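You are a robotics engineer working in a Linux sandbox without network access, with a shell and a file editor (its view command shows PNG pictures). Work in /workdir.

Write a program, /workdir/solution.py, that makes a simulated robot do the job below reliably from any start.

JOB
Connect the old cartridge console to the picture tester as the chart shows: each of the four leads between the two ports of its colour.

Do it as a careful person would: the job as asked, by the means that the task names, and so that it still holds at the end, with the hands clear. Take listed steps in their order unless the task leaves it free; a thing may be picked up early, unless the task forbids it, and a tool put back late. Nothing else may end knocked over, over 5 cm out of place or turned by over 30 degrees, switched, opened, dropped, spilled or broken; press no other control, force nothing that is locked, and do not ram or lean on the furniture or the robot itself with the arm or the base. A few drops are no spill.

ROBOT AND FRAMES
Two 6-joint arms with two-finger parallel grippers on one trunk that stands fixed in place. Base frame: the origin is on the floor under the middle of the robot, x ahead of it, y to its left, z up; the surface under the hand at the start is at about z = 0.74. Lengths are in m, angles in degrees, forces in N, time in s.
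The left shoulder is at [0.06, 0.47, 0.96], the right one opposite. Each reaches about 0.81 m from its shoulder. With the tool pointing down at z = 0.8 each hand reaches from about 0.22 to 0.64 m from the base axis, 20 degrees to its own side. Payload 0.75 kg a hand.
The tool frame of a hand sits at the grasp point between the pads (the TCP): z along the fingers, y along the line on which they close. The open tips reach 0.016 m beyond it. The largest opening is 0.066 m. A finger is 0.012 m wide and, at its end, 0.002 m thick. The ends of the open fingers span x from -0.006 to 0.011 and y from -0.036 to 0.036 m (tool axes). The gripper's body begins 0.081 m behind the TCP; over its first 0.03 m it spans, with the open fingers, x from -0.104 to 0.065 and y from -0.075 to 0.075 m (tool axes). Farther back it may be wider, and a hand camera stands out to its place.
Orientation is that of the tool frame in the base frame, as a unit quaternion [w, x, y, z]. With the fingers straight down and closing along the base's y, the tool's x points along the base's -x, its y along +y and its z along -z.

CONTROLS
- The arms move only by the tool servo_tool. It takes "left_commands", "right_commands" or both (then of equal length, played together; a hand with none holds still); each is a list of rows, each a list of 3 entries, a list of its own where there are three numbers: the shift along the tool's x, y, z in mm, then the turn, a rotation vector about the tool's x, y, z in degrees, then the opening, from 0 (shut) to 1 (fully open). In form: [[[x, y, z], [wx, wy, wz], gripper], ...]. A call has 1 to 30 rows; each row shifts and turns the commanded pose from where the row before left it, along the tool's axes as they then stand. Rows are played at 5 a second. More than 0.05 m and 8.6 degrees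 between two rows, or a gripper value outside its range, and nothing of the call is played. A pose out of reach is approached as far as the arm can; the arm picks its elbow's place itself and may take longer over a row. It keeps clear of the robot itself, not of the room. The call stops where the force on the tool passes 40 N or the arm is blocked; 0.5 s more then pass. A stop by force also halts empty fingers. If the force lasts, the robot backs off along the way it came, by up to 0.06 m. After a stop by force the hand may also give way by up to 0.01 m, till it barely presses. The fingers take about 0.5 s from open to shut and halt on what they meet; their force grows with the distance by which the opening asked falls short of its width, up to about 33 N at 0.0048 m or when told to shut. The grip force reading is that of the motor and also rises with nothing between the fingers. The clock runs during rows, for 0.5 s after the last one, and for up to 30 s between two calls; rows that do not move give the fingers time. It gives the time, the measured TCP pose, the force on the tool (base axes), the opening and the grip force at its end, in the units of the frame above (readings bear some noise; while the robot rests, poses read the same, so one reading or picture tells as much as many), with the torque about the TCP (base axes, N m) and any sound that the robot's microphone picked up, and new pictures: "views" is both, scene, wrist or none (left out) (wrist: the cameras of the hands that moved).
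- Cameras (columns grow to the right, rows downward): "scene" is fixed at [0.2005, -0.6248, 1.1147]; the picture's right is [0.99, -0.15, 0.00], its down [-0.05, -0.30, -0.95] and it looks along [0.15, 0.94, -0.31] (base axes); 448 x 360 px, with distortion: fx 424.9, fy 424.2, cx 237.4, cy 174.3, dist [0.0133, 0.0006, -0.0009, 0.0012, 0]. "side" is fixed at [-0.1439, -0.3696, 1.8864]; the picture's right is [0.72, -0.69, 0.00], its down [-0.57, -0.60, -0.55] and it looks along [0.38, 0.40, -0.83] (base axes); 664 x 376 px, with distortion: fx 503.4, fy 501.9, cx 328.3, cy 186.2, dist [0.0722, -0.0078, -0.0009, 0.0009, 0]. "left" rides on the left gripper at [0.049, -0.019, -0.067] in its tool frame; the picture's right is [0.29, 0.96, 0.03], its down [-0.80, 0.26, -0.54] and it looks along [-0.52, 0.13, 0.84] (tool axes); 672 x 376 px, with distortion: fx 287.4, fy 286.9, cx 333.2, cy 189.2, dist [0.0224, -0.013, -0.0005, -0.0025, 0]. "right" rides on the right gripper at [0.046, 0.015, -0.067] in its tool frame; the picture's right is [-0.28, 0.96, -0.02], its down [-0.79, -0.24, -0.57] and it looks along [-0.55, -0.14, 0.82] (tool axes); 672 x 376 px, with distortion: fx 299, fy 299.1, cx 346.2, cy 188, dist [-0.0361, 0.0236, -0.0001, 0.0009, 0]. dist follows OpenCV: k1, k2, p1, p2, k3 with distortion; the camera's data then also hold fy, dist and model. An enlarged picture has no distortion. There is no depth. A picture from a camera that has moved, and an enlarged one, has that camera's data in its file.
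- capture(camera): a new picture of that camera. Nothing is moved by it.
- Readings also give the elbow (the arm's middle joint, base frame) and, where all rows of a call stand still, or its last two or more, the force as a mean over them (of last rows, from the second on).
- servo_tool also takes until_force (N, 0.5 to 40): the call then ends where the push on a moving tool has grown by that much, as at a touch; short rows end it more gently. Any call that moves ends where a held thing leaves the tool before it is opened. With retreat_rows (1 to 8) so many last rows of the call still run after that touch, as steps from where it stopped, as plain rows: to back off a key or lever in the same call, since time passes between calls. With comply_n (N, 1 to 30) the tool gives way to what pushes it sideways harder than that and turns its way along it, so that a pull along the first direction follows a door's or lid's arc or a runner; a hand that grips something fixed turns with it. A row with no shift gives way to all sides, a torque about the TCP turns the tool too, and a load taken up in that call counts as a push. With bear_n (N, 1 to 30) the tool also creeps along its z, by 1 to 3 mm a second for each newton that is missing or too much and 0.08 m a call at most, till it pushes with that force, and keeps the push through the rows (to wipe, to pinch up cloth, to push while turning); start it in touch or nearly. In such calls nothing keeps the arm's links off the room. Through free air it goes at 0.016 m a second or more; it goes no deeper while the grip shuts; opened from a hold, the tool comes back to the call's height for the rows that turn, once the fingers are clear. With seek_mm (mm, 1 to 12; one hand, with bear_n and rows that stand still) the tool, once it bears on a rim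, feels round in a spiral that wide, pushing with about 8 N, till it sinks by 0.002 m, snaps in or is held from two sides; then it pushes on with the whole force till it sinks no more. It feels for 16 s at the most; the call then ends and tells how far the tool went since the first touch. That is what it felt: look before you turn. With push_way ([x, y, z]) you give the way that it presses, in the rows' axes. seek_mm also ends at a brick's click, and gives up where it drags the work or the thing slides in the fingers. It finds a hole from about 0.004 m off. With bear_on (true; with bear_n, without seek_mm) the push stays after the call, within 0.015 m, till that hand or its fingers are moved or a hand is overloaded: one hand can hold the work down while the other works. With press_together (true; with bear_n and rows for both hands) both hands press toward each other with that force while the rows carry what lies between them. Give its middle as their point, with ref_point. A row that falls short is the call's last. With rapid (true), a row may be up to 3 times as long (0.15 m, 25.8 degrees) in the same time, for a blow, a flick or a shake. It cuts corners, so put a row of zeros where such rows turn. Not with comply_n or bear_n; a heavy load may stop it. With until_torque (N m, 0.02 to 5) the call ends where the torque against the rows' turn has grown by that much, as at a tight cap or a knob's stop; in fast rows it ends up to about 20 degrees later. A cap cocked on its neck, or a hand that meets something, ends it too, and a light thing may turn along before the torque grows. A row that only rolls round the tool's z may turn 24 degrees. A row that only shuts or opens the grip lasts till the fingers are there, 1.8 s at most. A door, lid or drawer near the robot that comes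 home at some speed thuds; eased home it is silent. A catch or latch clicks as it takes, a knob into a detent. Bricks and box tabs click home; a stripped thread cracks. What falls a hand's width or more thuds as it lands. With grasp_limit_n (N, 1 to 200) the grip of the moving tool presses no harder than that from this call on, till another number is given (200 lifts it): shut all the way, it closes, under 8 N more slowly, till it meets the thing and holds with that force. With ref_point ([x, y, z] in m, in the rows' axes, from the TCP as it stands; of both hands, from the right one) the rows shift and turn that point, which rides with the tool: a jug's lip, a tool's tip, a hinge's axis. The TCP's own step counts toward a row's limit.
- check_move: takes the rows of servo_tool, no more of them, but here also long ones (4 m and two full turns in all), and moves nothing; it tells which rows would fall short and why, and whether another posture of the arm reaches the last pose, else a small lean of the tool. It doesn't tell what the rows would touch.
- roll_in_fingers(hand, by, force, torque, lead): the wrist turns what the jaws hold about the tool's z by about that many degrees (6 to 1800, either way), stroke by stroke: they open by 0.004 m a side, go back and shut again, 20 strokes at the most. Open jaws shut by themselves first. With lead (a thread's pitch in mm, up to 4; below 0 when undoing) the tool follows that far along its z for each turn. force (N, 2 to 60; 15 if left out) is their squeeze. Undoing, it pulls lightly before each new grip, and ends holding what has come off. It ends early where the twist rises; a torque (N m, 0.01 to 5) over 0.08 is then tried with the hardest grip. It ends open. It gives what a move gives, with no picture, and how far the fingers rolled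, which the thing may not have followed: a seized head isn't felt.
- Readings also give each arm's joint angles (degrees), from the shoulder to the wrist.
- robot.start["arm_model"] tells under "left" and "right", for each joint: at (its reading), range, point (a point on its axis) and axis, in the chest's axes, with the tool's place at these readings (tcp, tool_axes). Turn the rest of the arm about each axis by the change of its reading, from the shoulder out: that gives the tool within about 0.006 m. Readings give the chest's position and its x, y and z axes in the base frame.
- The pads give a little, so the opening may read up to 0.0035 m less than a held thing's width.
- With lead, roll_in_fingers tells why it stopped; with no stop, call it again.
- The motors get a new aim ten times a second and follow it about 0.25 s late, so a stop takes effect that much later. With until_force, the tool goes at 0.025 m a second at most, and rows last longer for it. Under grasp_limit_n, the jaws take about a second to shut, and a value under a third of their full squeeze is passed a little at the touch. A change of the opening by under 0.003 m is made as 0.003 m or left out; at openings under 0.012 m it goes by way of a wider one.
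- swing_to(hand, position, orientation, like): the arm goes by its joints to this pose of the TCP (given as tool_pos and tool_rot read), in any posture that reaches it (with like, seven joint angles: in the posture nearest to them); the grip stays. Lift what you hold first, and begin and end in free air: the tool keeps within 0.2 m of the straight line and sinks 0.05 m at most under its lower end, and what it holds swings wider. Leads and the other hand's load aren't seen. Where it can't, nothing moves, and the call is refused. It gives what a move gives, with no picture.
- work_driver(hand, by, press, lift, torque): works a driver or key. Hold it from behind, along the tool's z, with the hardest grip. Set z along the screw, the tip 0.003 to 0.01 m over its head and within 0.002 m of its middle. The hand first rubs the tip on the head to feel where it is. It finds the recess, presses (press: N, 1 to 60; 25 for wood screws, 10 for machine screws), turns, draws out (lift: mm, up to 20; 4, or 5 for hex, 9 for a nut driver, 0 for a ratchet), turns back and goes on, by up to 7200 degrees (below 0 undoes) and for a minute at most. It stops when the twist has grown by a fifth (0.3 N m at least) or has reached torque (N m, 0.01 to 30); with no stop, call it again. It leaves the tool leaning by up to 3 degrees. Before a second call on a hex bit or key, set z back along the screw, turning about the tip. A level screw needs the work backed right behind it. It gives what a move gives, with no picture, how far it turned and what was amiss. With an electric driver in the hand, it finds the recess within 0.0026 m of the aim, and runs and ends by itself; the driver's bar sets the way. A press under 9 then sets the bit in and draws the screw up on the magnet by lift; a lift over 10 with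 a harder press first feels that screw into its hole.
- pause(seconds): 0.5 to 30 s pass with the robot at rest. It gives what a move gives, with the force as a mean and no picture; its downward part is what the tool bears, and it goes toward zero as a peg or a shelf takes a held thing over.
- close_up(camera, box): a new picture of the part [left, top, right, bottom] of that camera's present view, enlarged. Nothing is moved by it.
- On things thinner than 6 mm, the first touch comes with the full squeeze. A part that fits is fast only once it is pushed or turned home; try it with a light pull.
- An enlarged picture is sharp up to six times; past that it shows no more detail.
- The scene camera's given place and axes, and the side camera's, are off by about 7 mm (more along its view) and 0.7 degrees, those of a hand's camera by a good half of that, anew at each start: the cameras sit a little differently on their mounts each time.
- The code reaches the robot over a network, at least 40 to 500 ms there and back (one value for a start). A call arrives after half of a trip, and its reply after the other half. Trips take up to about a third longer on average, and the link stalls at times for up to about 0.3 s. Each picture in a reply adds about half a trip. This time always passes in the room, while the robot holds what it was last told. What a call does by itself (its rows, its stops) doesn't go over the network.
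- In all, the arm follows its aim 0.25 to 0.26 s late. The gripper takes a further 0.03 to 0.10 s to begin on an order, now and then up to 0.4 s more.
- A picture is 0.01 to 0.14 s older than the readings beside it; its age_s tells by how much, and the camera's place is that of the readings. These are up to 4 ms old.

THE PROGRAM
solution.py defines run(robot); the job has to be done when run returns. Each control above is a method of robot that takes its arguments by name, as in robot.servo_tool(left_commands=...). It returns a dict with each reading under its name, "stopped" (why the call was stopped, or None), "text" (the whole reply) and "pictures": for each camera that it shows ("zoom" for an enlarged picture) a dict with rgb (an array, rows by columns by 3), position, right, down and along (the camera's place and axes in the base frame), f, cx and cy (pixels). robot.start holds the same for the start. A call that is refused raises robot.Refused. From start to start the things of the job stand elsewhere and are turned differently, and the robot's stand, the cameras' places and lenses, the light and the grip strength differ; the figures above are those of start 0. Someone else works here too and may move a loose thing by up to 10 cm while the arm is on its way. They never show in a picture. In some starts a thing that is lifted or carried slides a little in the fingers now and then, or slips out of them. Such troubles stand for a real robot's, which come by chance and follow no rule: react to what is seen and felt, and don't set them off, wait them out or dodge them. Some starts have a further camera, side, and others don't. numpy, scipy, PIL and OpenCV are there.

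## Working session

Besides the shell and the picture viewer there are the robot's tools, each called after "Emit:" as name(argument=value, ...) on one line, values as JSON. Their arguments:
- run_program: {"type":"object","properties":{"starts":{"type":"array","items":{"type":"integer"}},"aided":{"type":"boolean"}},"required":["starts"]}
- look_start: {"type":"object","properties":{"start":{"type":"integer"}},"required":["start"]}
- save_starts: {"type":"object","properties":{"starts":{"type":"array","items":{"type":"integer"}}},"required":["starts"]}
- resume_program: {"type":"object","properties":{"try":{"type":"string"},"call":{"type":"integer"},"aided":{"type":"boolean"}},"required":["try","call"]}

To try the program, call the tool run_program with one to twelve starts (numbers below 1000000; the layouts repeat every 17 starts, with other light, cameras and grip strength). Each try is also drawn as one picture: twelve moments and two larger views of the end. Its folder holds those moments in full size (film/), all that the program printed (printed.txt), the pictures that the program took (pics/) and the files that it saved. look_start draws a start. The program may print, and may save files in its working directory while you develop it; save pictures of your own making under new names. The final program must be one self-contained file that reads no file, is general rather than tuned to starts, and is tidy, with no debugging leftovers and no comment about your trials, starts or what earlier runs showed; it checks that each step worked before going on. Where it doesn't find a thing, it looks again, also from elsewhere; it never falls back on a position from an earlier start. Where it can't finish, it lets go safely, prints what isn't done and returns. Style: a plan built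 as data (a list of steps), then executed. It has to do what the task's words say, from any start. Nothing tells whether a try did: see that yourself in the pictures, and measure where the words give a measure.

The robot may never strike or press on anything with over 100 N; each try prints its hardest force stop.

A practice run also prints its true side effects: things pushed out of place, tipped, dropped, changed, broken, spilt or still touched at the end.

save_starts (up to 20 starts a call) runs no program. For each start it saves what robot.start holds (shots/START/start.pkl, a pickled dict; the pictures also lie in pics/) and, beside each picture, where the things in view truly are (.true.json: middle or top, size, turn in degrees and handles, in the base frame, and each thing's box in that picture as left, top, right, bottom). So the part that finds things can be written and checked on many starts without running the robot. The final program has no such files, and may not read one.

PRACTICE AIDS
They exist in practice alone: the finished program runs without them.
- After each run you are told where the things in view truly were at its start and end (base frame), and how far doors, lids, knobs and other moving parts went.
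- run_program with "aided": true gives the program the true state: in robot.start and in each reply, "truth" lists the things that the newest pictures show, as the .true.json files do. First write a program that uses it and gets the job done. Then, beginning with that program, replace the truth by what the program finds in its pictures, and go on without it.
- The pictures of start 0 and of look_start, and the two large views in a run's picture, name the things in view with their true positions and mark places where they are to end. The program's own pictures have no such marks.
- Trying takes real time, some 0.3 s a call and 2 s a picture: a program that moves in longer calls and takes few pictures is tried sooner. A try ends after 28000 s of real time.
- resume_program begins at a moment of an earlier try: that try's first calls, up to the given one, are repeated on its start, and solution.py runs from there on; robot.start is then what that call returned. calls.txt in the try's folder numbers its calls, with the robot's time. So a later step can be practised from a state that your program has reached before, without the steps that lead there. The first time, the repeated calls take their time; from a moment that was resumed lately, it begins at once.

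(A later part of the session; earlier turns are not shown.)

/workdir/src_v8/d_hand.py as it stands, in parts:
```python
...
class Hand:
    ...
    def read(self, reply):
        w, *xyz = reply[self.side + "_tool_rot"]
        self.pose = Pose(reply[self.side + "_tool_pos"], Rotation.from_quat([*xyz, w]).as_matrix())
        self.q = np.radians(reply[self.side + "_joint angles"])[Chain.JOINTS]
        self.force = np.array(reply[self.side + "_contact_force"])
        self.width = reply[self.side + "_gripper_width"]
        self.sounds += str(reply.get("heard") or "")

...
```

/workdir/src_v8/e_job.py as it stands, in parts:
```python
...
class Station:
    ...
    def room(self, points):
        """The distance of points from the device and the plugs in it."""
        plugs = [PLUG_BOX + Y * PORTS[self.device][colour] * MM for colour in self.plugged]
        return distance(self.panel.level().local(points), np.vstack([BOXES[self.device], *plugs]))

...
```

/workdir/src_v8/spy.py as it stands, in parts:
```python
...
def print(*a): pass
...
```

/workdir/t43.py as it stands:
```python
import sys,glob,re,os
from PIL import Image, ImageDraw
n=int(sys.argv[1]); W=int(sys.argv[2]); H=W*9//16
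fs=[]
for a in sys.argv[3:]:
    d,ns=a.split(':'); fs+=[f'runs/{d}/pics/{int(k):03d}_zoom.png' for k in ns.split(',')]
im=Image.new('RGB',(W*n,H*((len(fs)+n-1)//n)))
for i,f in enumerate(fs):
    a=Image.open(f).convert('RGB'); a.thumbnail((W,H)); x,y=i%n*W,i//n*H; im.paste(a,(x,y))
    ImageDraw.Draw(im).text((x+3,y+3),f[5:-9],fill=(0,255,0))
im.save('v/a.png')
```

View /workdir/v/a.png

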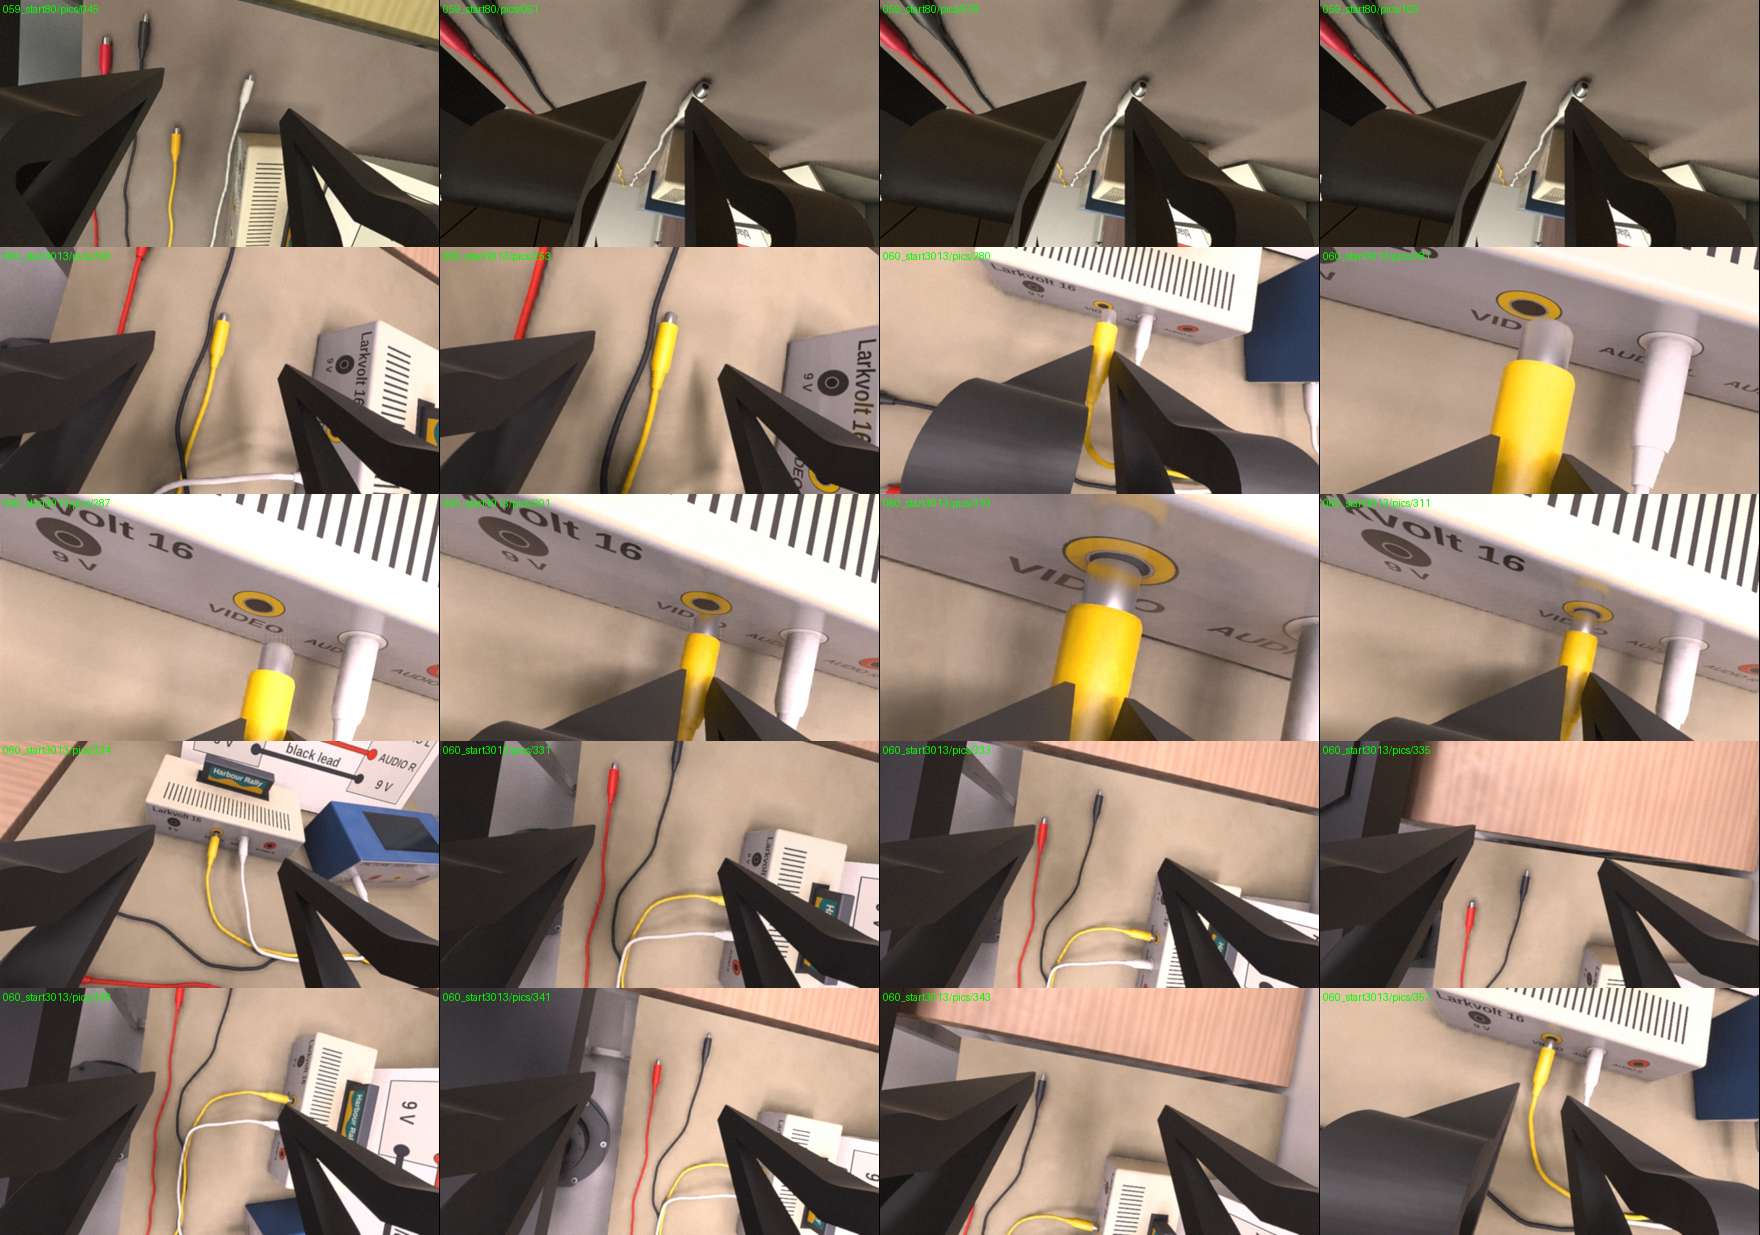

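```bash
cd /workdir && for d in 060_start2008 060_start123456 059_start54; do echo $d; python - <<E
import glob,json,os
fs=sorted(glob.glob('runs/$d/pics/*_zoom.json'),key=lambda f:int(os.path.basename(f).split('_')[0]))
out=[]
for f in fs:
    j=json.load(open(f)); n=int(os.path.basename(f).split('_')[0])
    out.append((n,j['position'],j['f']))
for a,b,c in zip(out,out[1:],out[2:]):
    if b[0]+1==c[0] and abs(b[2]-c[2])<1 and abs(a[2]-b[2])<1:
        i=out.index(a); print('  inspect at',a[0],'before:',[o[0] for o in out[max(0,i-7):i]])
E
done
```

```text
060_start2008
  inspect at 559 before: [518, 527, 528, 530, 531, 539, 540]
  inspect at 911 before: [885, 894, 895, 898, 899, 901, 902]
  inspect at 921 before: [898, 899, 901, 902, 911, 913, 914]
060_start123456
  inspect at 659 before: [624, 627, 628, 630, 631, 638, 639]
  inspect at 942 before: [914, 915, 919, 928, 929, 932, 933]
  inspect at 952 before: [928, 929, 932, 933, 942, 944, 945]
059_start54
  inspect at 630 before: [594, 604, 605, 614, 615, 617, 618]
  inspect at 654 before: [618, 630, 633, 634, 638, 640, 641]
  inspect at 678 before: [641, 654, 656, 657, 661, 664, 665]
  inspect at 845 before: [819, 829, 830, 832, 833, 835, 836]
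  inspect at 856 before: [832, 833, 835, 836, 845, 847, 848]
  inspect at 909 before: [868, 871, 874, 882, 883, 885, 886]
  inspect at 1048 before: [1029, 1031, 1032, 1034, 1035, 1038, 1039]
  inspect at 1058 before: [1034, 1035, 1038, 1039, 1048, 1050, 1051]
```

```bash
cd /workdir && python t43.py 4 440 060_start2008:528,530,531,539,540 060_start123456:631,638,639 059_start54:617,618,633,638,640,641,836,847
```

```text
(no output)
```

View /workdir/v/a.png

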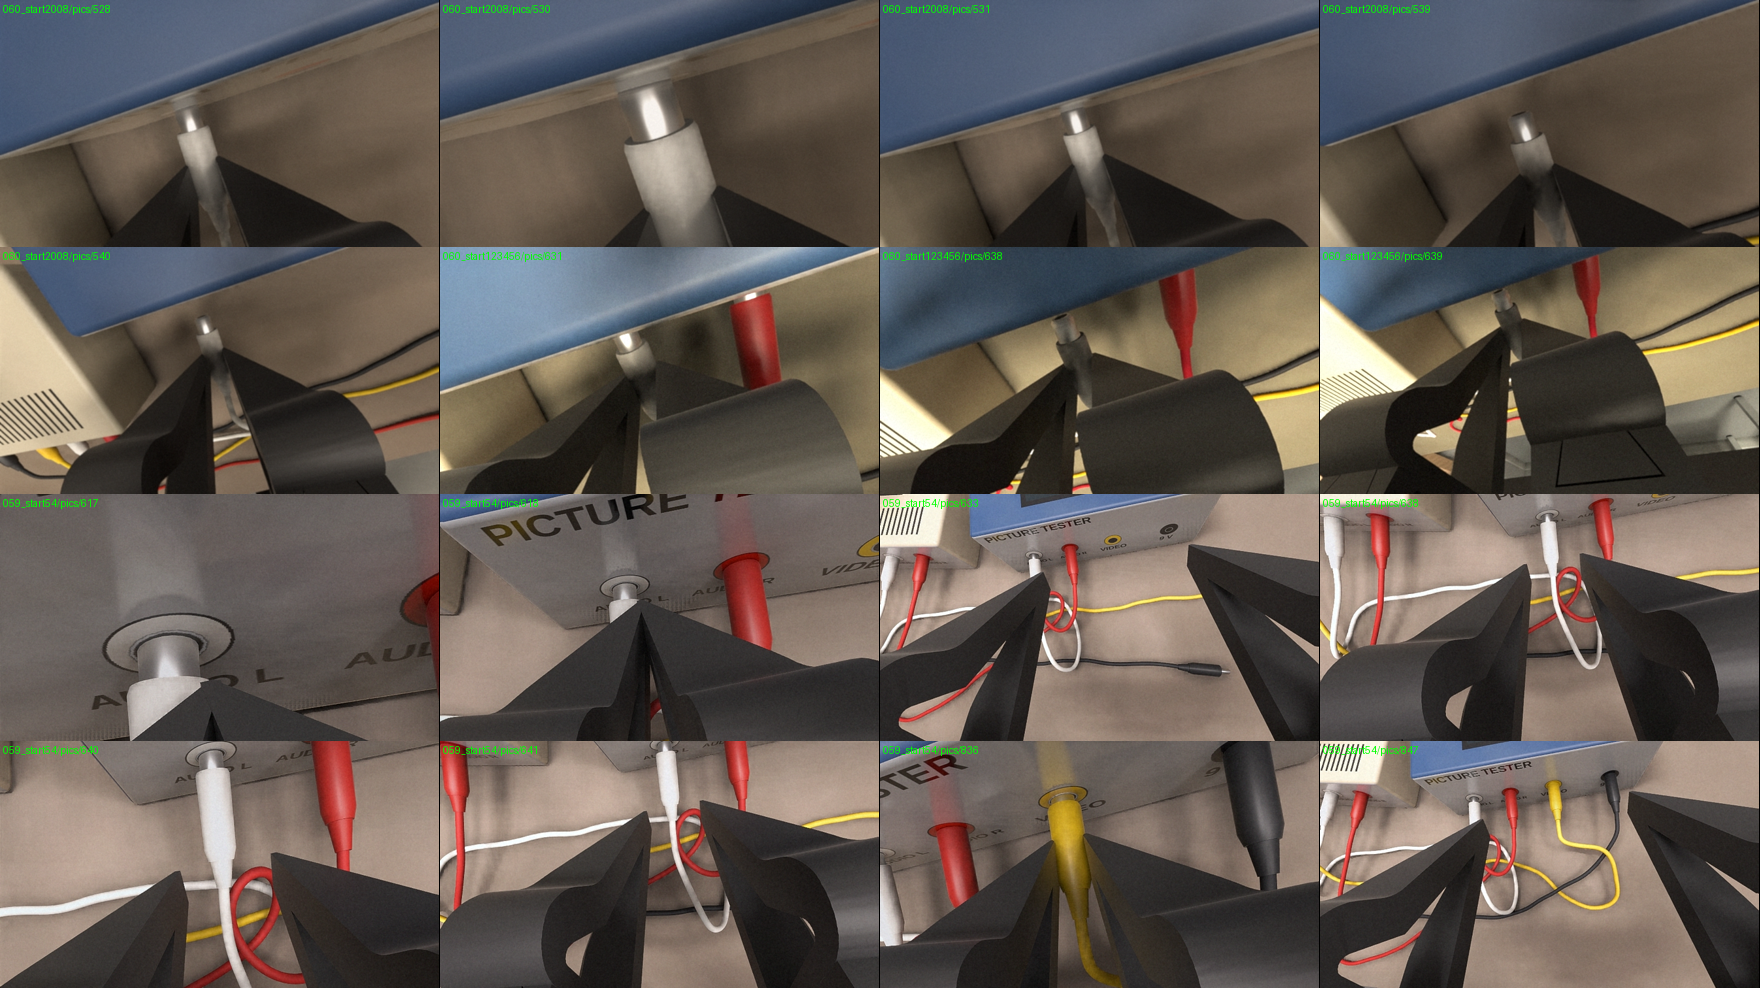

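```bash
cd /workdir && for d in 060_start2008 060_start123456; do ls runs/$d/pics/*.png | xargs -n1 basename | cut -d_ -f1 | sort -n | awk '$1>430 && $1<740' | tr '\n' ' '; echo; done
```

```text
443 444 449 452 453 460 469 470 472 473 476 477 480 490 491 500 501 503 504 511 512 518 527 528 530 531 539 540 559 562 563 566 569 571 608 611 613 636 637 639 641 642 644 653 654 663 664 668 669 672 673 675 676 678 679 681 682 690 694 697 719 720 722 724 725 727 736 737 
444 445 448 450 451 453 462 463 465 466 470 471 476 485 486 488 489 491 492 501 504 506 529 530 535 538 539 542 551 552 562 563 566 567 569 570 575 576 580 589 590 600 601 610 611 620 621 623 624 627 628 630 631 638 639 659 661 662 665 671 673 712 715 717 
```

```bash
cd /workdir && python t43.py 5 352 060_start2008:443,444,449,460,469,472,476,480,490,500,511,518 060_start123456:529,530,542,551,562,566,569,575,580,589,600,610,620
```

```text
(no output)
```

View /workdir/v/a.png

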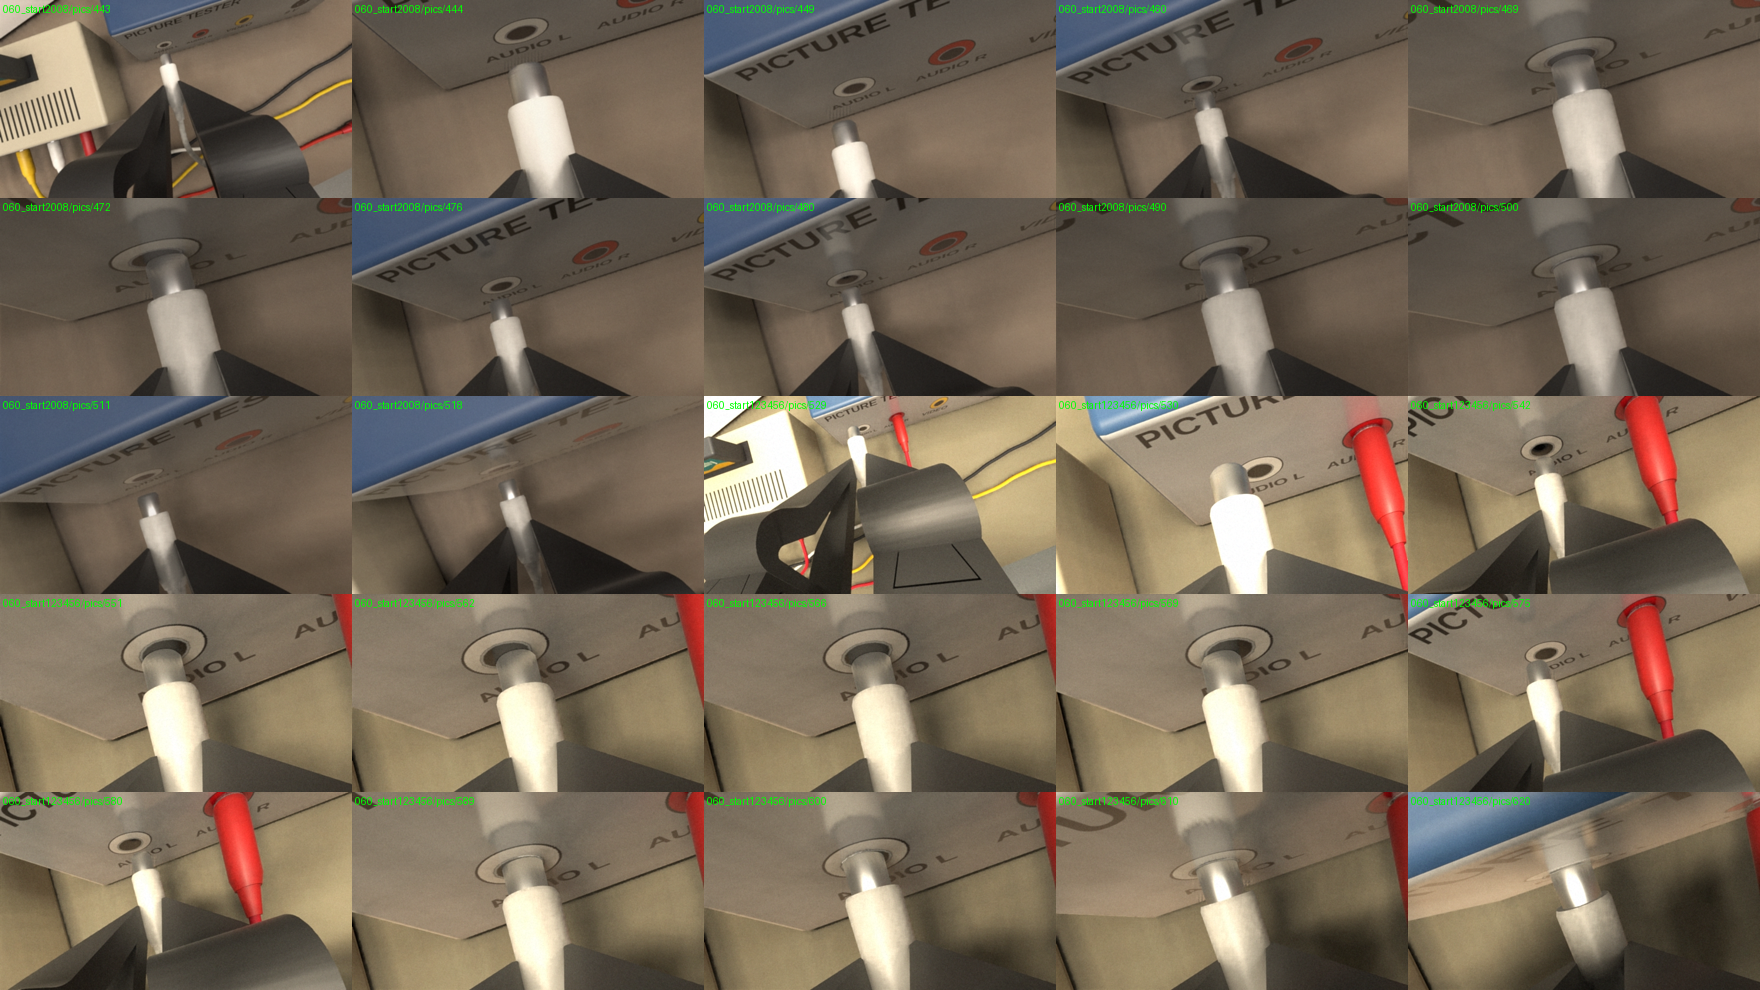

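```bash
cd /workdir && cat src/spy.py | cut -c1-260; cat dev/h4.py; cat dev/wrap.py; ls runs/058_start40; grep -n -A40 "== tester white" runs/058_start40/out.txt | grep -v sink | cut -c1-170 | head -50
```

```text
import builtins,traceback,time,os
_O=open('out.txt','w');LOG=[];TAG=[''];SPY=[None];os.makedirs('m',exist_ok=True)
def say(*a): builtins.print(*a,file=_O,flush=True)
class Spy:
    def __init__(s,r): s.r=r;s.start=r.start;s.Refused=r.Refused;s.truth=r.start.get('truth');s.n=0;s.t=0;SPY[0]=s
    def __getattr__(s,name):
        def call(**k):
            res=getattr(s.r,name)(**k);s.n+=1;s.t=res.get('t',s.t);s.truth=res.get('truth',s.truth)
            if res.get('heard') or res.get('stopped'): say(f'   #{s.n} EVENT',name,res.get('heard'),res.get('stopped'))
            if 'short by' in res.get('text','') and name!='check_move': say(f'   #{s.n} EVENT',re.search(r'\(row \d+: (.{12}).*?(short by \S+)',res['text']).groups())
            LOG.append(dict(name=name,args=k,res=res,tag=TAG[0],n=s.n));return res
        return call
    def dump(s): pickle.dump(dict(start=s.start,log=LOG,marks=MARKS,cases=CASES),open('log.pkl','wb'))
MARKS=[]
def mm(v,d=1): return '['+' '.join(f'{x*1000:.{d}f}' for x in v)+']'
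def ff(v,d=1): return '['+' '.join(f'{x:.{d}f}' for x in v)+']'
def note(kind,st,*a):
    n=SPY[0].n;h=st.hand;o=[]
    def keep(ds): MARKS.append((n,TAG[0]+' '+kind,[{k:d[k] for k in('xy','good','visible')} for d in ds]))
    def tipinfo(col,panel=None,held=None):
        port=(panel or st.panel)@Pose(Y*PORTS[st.device][col]*MM);t=port.inverse()@h.pose@(held or st.held)@Pose(X*BARREL[col])
        return f'tip{mm(t.p)} ang{ff(np.degrees(t.R[1:,0]))} F{ff(h.force@port.R,0)}'
    if kind=='panel':
        o=[a[1] and mm(a[1].p,0)+ff(np.degrees(rotation_vector(a[1].R))),[(int(f.count),round(float(f.share),2)) for f in DBG['fits']]];keep([])
    elif kind in('survey','lying'):
        fs=sorted(DBG['fits'],key=lambda f:-f[0]);keep([f[4] for f in fs[:1]])
        o=[a[2],a[1] and mm(a[1].p,0)+' %.0f'%np.degrees(angle_about(Z,X,a[1].R[:,0])),[(int(f[2]),round(float(f[3]),2)) for f in fs[:2]]]
    elif kind=='held':
        keep([DBG]);p=h.pose.inverse()@a[1].pose
        o=[mm(p.p),'tilt %.1f yaw %.1f'%(np.degrees(np.arcsin(p.R[2,0])),np.degrees(p.R[1,0])),a[1].count,round(a[1].share,2),tipinfo(a[2],held=p),'f%.0f'%a[0].f]
    elif kind=='port':
        keep([DBG]);o=['d'+mm(st.panel.local(a[1].pose.p)),a[1].count,round(a[1].share,2),tipinfo(a[2],panel=a[1].pose)]
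    elif kind=='down':
        pl=st.lying[a[2]];o=['err'+mm((h.pose.p-a[0].p)@pl.R),'F'+ff(h.force,0),'toolz'+ff(np.degrees(np.arcsin(a[1].R[:2,2])),0),'flip' if a[1].R[0,0]<0 else '','room%.0f'%(st.clearance(a[0])*1000)]
    elif kind=='inspect': keep([DBG]);o=[a[2],mm(st.port(a[2]).local(a[1].pose.p)),a[1].count,round(a[1].share,2)]
    elif kind=='shut': o=[h.width]
    elif kind=='lay':
        P=a[1].at(np.array([[x,y,0] for x in np.linspace(-.04,.008,12) for y in(-.006,.006)]));keep([dict(xy=a[0].project(P),good=np.ones(24),visible=np.ones(24))])
        o=[mm(a[1].p,0),'%.0f'%np.degrees(angle_about(Z,X,a[1].R[:,0])),round(float(a[3]),3)]
    elif a and isinstance(a[0],str) and a[0] in CHANNEL: o=[tipinfo(a[0]),*a[1:]]
    else: o=a
    say(f'  #{n} {kind}',*o)
CASES=[]
def _rec(f):
    def g(pic,*a):
        r=f(pic,*a);enc=lambda x:('P',x.p,x.R) if isinstance(x,Pose) else set(x) if isinstance(x,set) else x
        CASES.append(dict(f=f.__name__,n=SPY[0].n,cam=pic.camera.p,clear=cv2.imencode('.png',pic.clear.astype(np.uint8))[1],args=[enc(x) for x in a],res=enc(r),tag=TAG[0]));return r
    return g
find_held=_rec(find_held);find_plug=_rec(find_plug);find_panel=_rec(find_panel)
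def restore(robot,run,n):
    """Stations as they were after call n of an earlier run."""
    D=pickle.load(open(f'/workdir/runs/{run}/log.pkl','rb'));robot.start=D['start'];L=D['log'][:n]
    S=[Station(robot,d) for d in HAND_FOR];S[0].other,S[1].other=S[1],S[0]
    for s in S:
        h=s.hand
        for l in L:
            a,r=l['args'],l['res']
            if 'left_tool_pos' in r: h.read(r)
            if a.get('hand')==h.side:
                w,*v=a['orientation'];h.aim=Pose(a['position'],Rotation.from_quat([*v,w]).as_matrix())
            for sh,sp,g in a.get(h.side+'_commands',[]) if l['name']=='servo_tool' else []:
                b=h.joints(h.aim);h.aim=h.aim@Pose(np.array(sh)*MM,rotation(np.radians(sp)));h.opening=g;h.lag=np.clip(h.lag+h.joints(h.aim)-b,-h.PLAY,h.PLAY)
            if r.get('stopped') and (a.get('hand')==h.side or h.side+'_commands' in a): h.aim=h.pose
            if a.get('camera')==h.side and not h.mount.any():
                h.shoot=lambda:Picture(r['pictures']['zoom'],h.mount);h.calibrate();del h.shoot
        h.sounds=""
        for c in D['cases']:
            if c['n']<=n and c['res'] and L[c['n']-1]['args']['camera']==h.side:
                if c['f']=='find_panel': s.panel=Pose(*c['res'][1:]) if c['args'][0]==s.device else s.panel
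                else: s.lying[c['args'][0]]=Pose(*c['res'][1:]).level()
        s.plugged={l['tag'].split()[1] for l in L if 'snap' in str(l['res'].get('heard')) and l['tag'].startswith(s.device)};s.seated=set(s.plugged)
    return S
def tdev(robot,dev):
    t=[t for t in robot.truth or [] if dev in t['name']];return t and (t[0]['centre'],t[0]['yaw'],t[0]['tilt'])
class Stop(BaseException): pass
LIMIT=[9]
def print(*a): pass
def setback(robot,trouble):
    say(f'  #{robot.n} SETBACK',trouble);LIMIT[0]-=1
    if LIMIT[0]<=0: raise Stop
_ph=Station.stroke;FAULT=[None]
def stroke(s,colour,*a):
    if FAULT[0] and s.offset(colour)[0]>3.5*MM:
        f=FAULT[0];FAULT[0]=None
        if f=='leave': raise Setback('practice: leave it')
        s.regrip(colour,s.offset(colour)[0]/MM,s.best_roll(colour))
    return _ph(s,colour,*a)
Station.stroke=stroke
def run(robot):
    robot=Spy(robot);t=time.process_time()
    try:
        S=tester,console=[Station(robot,d) for d in HAND_FOR];tester.other,console.other=console,tester
        execute(robot,[Step(Station.explore,s) for s in S])
        k=min(range(17),key=lambda k:sum(np.linalg.norm((true_face(truth(k),s.device).p-true_face(robot.start['truth']+sum([l['res'].get('truth') or [] for l in LOG],[]),s.device).p)[:2]) for s in S))
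        execute(robot,[Step(Station.make_room,s) for s in S])
        for j in JOBS[k].split():
            FAULT[0]={'L':'leave','R':'regrip'}.get(j[2:])
            execute(robot,[Step(Station.connect,S[j[0]=='c'],[c for c in CHANNEL if c[0]==j[1]][0])])
    except Stop: pass
    except Exception: say('CRASH',traceback.format_exc())
    finally: say('END cpu %.0f'%(time.process_time()-t));robot.dump()
_run=run
def run(robot):
    robot=Spy(robot);t=time.process_time()
    try: _run(robot)
    except Stop: pass
    except Exception: say('CRASH',traceback.format_exc())
    finally: say('END cpu %.0f'%(time.process_time()-t));robot.dump()ls: cannot access 'runs/058_start40': No such file or directory
grep: runs/058_start40/out.txt: No such file or directory
```

```bash
cd /workdir && ls -d runs/05[0-8]*; cat > t44.py <<'E'
import sys,glob,re,collections
import numpy as np
S=collections.defaultdict(list)
for d in sorted(sum([glob.glob(f'runs/{r}_*') for r in sys.argv[1:]],[])):
    try: txt=open(d+'/out.txt').read()
    except: continue
    for blk in txt.split('== ')[1:]:
        tag=' '.join(blk.split()[:2])
        tips=[[float(x) for x in m.split()] for m in re.findall(r' port .*?tip\[(.*?)\]',blk)]
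        ins=[t for t in tips if 2<t[0]<5.5]
        nent=sum(1 for t in tips if -13<t[0]<-8 and t[2]>8)
        if tips: S[tag].append((d[5:],ins[0] if ins else None,nent,len(re.findall(' push ',blk)),'SETBACK' in blk))
for k,v in sorted(S.items()):
    a=np.array([x[1] for x in v if x[1]])
    print(k,len(v),'across',a[:,1:].mean(0).round(2),a[:,1:].std(0).round(2),'entries',collections.Counter(x[2] for x in v),'strokes',np.mean([x[3] for x in v]).round(1))
for k in S:
  if 'white' in k:
    print(k)
    for x in S[k]: print('  ',x)
E
python t44.py 057 058
```

```text
runs/050_start11
runs/050_start14
runs/050_start2
runs/050_start25
runs/050_start4
runs/051_start18
runs/051_start19
runs/051_start22
runs/051_start23
runs/051_start24
runs/051_start25
runs/051_start26
runs/051_start28
runs/052_start19
runs/052_start23
runs/052_start26
runs/053_start26
runs/054_start26
runs/055_start18
runs/055_start19
runs/055_start23
runs/055_start25
runs/055_start26
runs/055_start28
runs/056_start18
runs/056_start19
runs/056_start23
runs/056_start25
runs/056_start26
runs/056_start28
runs/057_start36
runs/057_start40
runs/057_start42
runs/057_start45
runs/057_start46
runs/057_start48
runs/057_start49
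runs/057_start50
runs/057_start64
runs/057_start77
runs/058_start35
runs/058_start37
runs/058_start38
runs/058_start41
runs/058_start51
runs/058_start53
runs/058_start63
runs/058_start66
runs/058_start67
runs/058_start94
console black 20 across [-0.07 -1.32] [0.3  0.41] entries Counter({1: 17, 2: 2, 0: 1}) strokes 4.5
console red 20 across [-0.13 -0.62] [0.18 0.29] entries Counter({1: 20}) strokes 3.4
console white 20 across [-0.06  0.23] [0.17 0.51] entries Counter({1: 20}) strokes 3.6
console yellow 20 across [-0.3  -0.99] [0.19 0.35] entries Counter({1: 19, 2: 1}) strokes 3.0
tester black 20 across [ 0.15 -1.31] [0.25 0.28] entries Counter({1: 20}) strokes 3.8
tester red 19 across [ 0.15 -0.87] [0.27 0.34] entries Counter({1: 19}) strokes 2.5
tester white 21 across [-0.03  0.46] [0.23 0.43] entries Counter({1: 14, 0: 3, 2: 3, 4: 1}) strokes 3.0
tester yellow 20 across [ 0.25 -0.81] [0.17 0.26] entries Counter({1: 19, 0: 1}) strokes 2.4
console white
   ('057_start36', [2.5, -0.2, -0.3], 1, 3, False)
   ('057_start40', [3.0, 0.0, -0.1], 1, 3, False)
   ('057_start42', [2.2, -0.1, 0.3], 1, 5, False)
   ('057_start45', [2.8, 0.0, -0.1], 1, 4, False)
   ('057_start46', [2.7, 0.1, 0.7], 1, 2, False)
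   ('057_start48', [2.9, -0.1, 0.1], 1, 3, False)
   ('057_start49', [2.2, -0.0, 1.3], 1, 6, False)
   ('057_start50', [3.3, -0.1, 0.3], 1, 4, False)
   ('057_start64', [3.0, 0.1, -0.0], 1, 3, False)
   ('057_start77', [3.9, 0.1, 0.5], 1, 2, False)
   ('058_start35', [2.5, 0.0, 0.9], 1, 4, False)
   ('058_start37', [3.2, 0.1, 0.5], 1, 3, False)
   ('058_start38', [3.0, -0.7, -1.1], 1, 4, False)
   ('058_start41', [3.2, 0.1, 1.0], 1, 3, False)
   ('058_start51', [3.7, -0.1, 0.2], 1, 3, False)
   ('058_start53', [2.7, -0.2, -0.0], 1, 6, False)
   ('058_start63', [3.0, 0.0, 0.0], 1, 5, False)
   ('058_start66', [2.9, 0.0, -0.0], 1, 3, False)
   ('058_start67', [2.4, 0.0, 0.4], 1, 3, False)
   ('058_start94', [3.7, -0.1, 0.1], 1, 3, False)
tester white
   ('057_start36', [2.4, -0.2, 0.3], 0, 3, False)
   ('057_start40', None, 4, 1, True)
   ('057_start40', [2.3, -0.1, 0.5], 1, 1, False)
   ('057_start42', [3.3, 0.0, 0.1], 1, 5, False)
   ('057_start45', [3.2, 0.3, 1.0], 1, 3, False)
   ('057_start46', [3.0, -0.5, 1.3], 2, 4, False)
   ('057_start48', [2.6, -0.4, 0.7], 1, 5, False)
   ('057_start50', [3.8, 0.1, 0.2], 1, 2, False)
   ('057_start64', None, 0, 2, False)
   ('057_start77', [3.4, -0.0, 0.5], 1, 2, False)
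   ('058_start35', [3.1, 0.5, -0.4], 2, 13, False)
   ('058_start37', None, 0, 0, True)
   ('058_start37', [3.2, -0.1, 0.4], 1, 2, True)
   ('058_start38', [2.7, 0.0, 0.6], 1, 3, False)
   ('058_start41', [3.4, 0.1, 0.4], 1, 2, False)
   ('058_start51', [4.2, -0.2, 0.4], 1, 2, False)
   ('058_start53', [4.3, 0.0, 0.1], 1, 2, False)
   ('058_start63', [3.3, -0.2, 0.8], 1, 2, False)
   ('058_start66', [4.0, 0.1, -0.2], 1, 2, False)
   ('058_start67', [2.5, 0.1, 0.3], 1, 3, False)
   ('058_start94', [3.7, -0.1, 1.2], 2, 3, False)
```

```bash
cd /workdir && cat > t45.py <<'E'
import sys,glob,re,collections
import numpy as np
rows=[]
for d in sorted(sum([glob.glob(f'runs/{r}_*') for r in sys.argv[1:]],[])):
    txt=open(d+'/out.txt').read()
    for blk in txt.split('== ')[1:]:
        tag=' '.join(blk.split()[:2])
        pre=blk.rsplit(' push 0',1)[0]
        t=[float(a) for a,c,s in re.findall(r' held .*?tilt (\S+) yaw \S+ (\d+) (\S+)',pre) if float(s)>.65 and int(c)>16]
        if t: rows.append((min(t),max(t),t[0],d[5:],tag,'SETBACK' in blk))
rows.sort()
for r in rows[:12]: print(r)
print(sorted(r[1] for r in rows)[-8:], np.percentile([r[2] for r in rows],[1,10,50,90,99]))
g=collections.Counter()
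for d in sorted(sum([glob.glob(f'runs/{r}_*') for r in sys.argv[1:]],[])):
    for blk in open(d+'/out.txt').read().split('== ')[1:]:
        for m in re.findall(r' down .*?toolz\[(.*?)\] (\w*) room(\S+)',blk):
            if not m[0].startswith('35'): print(d[5:],blk.split()[:2],m,'SETBACK' in blk)
E
python t45.py 057 058
```

```text
(18.2, 37.8, 37.8, '057_start40', 'tester white', True)
(21.3, 28.6, 28.6, '058_start67', 'tester red', False)
(21.4, 33.9, 33.9, '057_start50', 'tester white', False)
(23.8, 33.2, 33.2, '057_start42', 'console black', False)
(27.3, 29.5, 29.5, '058_start41', 'console white', False)
(28.1, 37.2, 37.2, '057_start46', 'tester white', False)
(28.5, 38.8, 31.9, '058_start35', 'tester white', False)
(29.2, 29.4, 29.4, '058_start35', 'tester black', False)
(29.5, 30.2, 29.5, '058_start35', 'console yellow', False)
(30.2, 31.2, 31.2, '057_start64', 'tester white', False)
(30.3, 34.2, 30.4, '058_start37', 'console black', False)
(30.7, 31.1, 31.1, '057_start64', 'tester black', False)
[42.5, 43.0, 43.6, 44.3, 44.5, 46.4, 47.9, 61.2] [29.459 32.4   35.85  39.93  43.8  ]
057_start36 ['console', 'white'] ('0 -0', '', '34') False
057_start36 ['tester', 'black'] ('0 -0', '', '22') False
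057_start40 ['console', 'white'] ('-30 -0', '', '14') False
057_start40 ['console', 'yellow'] ('0 -0', '', '20') False
057_start40 ['tester', 'white'] ('0 16', '', '30') True
057_start42 ['tester', 'yellow'] ('0 -0', '', '31') False
057_start42 ['tester', 'yellow'] ('0 -0', '', '17') False
057_start42 ['tester', 'white'] ('-15 -0', '', '37') False
057_start45 ['console', 'white'] ('0 -0', '', '54') False
057_start45 ['tester', 'white'] ('-30 -0', '', '29') False
057_start45 ['tester', 'yellow'] ('0 -0', '', '51') False
057_start46 ['console', 'red'] ('0 30', '', '45') False
057_start46 ['tester', 'white'] ('0 -0', '', '35') False
057_start46 ['tester', 'yellow'] ('0 -0', '', '43') False
057_start46 ['console', 'white'] ('0 -16', '', '-2') False
057_start48 ['console', 'white'] ('-15 -0', '', '27') False
057_start48 ['tester', 'white'] ('-30 -0', '', '34') False
057_start48 ['tester', 'yellow'] ('-30 -0', '', '46') False
057_start49 ['console', 'white'] ('-30 -0', '', '16') False
057_start49 ['tester', 'yellow'] ('-15 -0', '', '33') False
057_start50 ['console', 'white'] ('-15 -0', '', '28') False
057_start50 ['console', 'red'] ('0 30', '', '32') False
057_start50 ['tester', 'white'] ('0 16', '', '23') False
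057_start64 ['console', 'white'] ('0 -0', '', '50') False
057_start64 ['tester', 'white'] ('-30 7', '', '10') False
057_start64 ['tester', 'red'] ('0 -16', '', '12') False
057_start77 ['console', 'white'] ('0 -24', '', '17') False
057_start77 ['console', 'red'] ('0 16', '', '22') False
057_start77 ['tester', 'white'] ('0 -0', '', '34') False
058_start35 ['console', 'white'] ('-30 -0', '', '33') False
058_start35 ['tester', 'white'] ('0 14', '', '17') False
058_start35 ['tester', 'yellow'] ('0 -0', '', '30') False
058_start37 ['tester', 'red'] ('15 -35', '', '27') False
058_start37 ['console', 'white'] ('0 -0', '', '58') False
058_start37 ['tester', 'white'] ('0 14', '', '22') True
058_start37 ['tester', 'white'] ('15 -0', '', '29') True
058_start37 ['tester', 'yellow'] ('-15 -0', '', '38') False
058_start38 ['tester', 'white'] ('0 -0', '', '33') False
058_start41 ['tester', 'white'] ('0 -0', '', '19') False
058_start41 ['console', 'yellow'] ('0 -0', '', '25') False
058_start41 ['tester', 'yellow'] ('0 14', '', '28') False
058_start41 ['tester', 'black'] ('-15 -0', '', '22') False
058_start51 ['console', 'white'] ('0 -0', '', '22') False
058_start51 ['console', 'black'] ('0 -0', '', '48') False
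058_start51 ['tester', 'white'] ('0 22', '', '30') False
058_start51 ['tester', 'black'] ('0 -0', '', '35') False
058_start51 ['tester', 'yellow'] ('0 7', '', '27') False
058_start53 ['console', 'white'] ('0 -0', '', '30') False
058_start53 ['tester', 'black'] ('-15 -0', '', '44') False
058_start63 ['tester', 'white'] ('0 -0', '', '34') False
058_start63 ['console', 'white'] ('15 -21', '', '2') False
058_start63 ['console', 'red'] ('0 29', '', '43') False
058_start63 ['tester', 'yellow'] ('0 -0', '', '43') False
058_start66 ['tester', 'white'] ('0 -0', '', '31') False
058_start66 ['console', 'white'] ('0 -0', '', '27') False
058_start66 ['console', 'white'] ('0 -7', '', '26') False
058_start66 ['tester', 'yellow'] ('-30 -0', '', '49') False
058_start67 ['console', 'white'] ('-15 -0', '', '24') False
058_start67 ['console', 'red'] ('0 29', '', '28') False
058_start67 ['tester', 'white'] ('0 22', '', '26') False
058_start94 ['tester', 'red'] ('0 -36', '', '10') False
058_start94 ['console', 'white'] ('0 -22', '', '19') False
058_start94 ['console', 'red'] ('0 14', '', '30') False
058_start94 ['tester', 'white'] ('0 -0', '', '37') False
```

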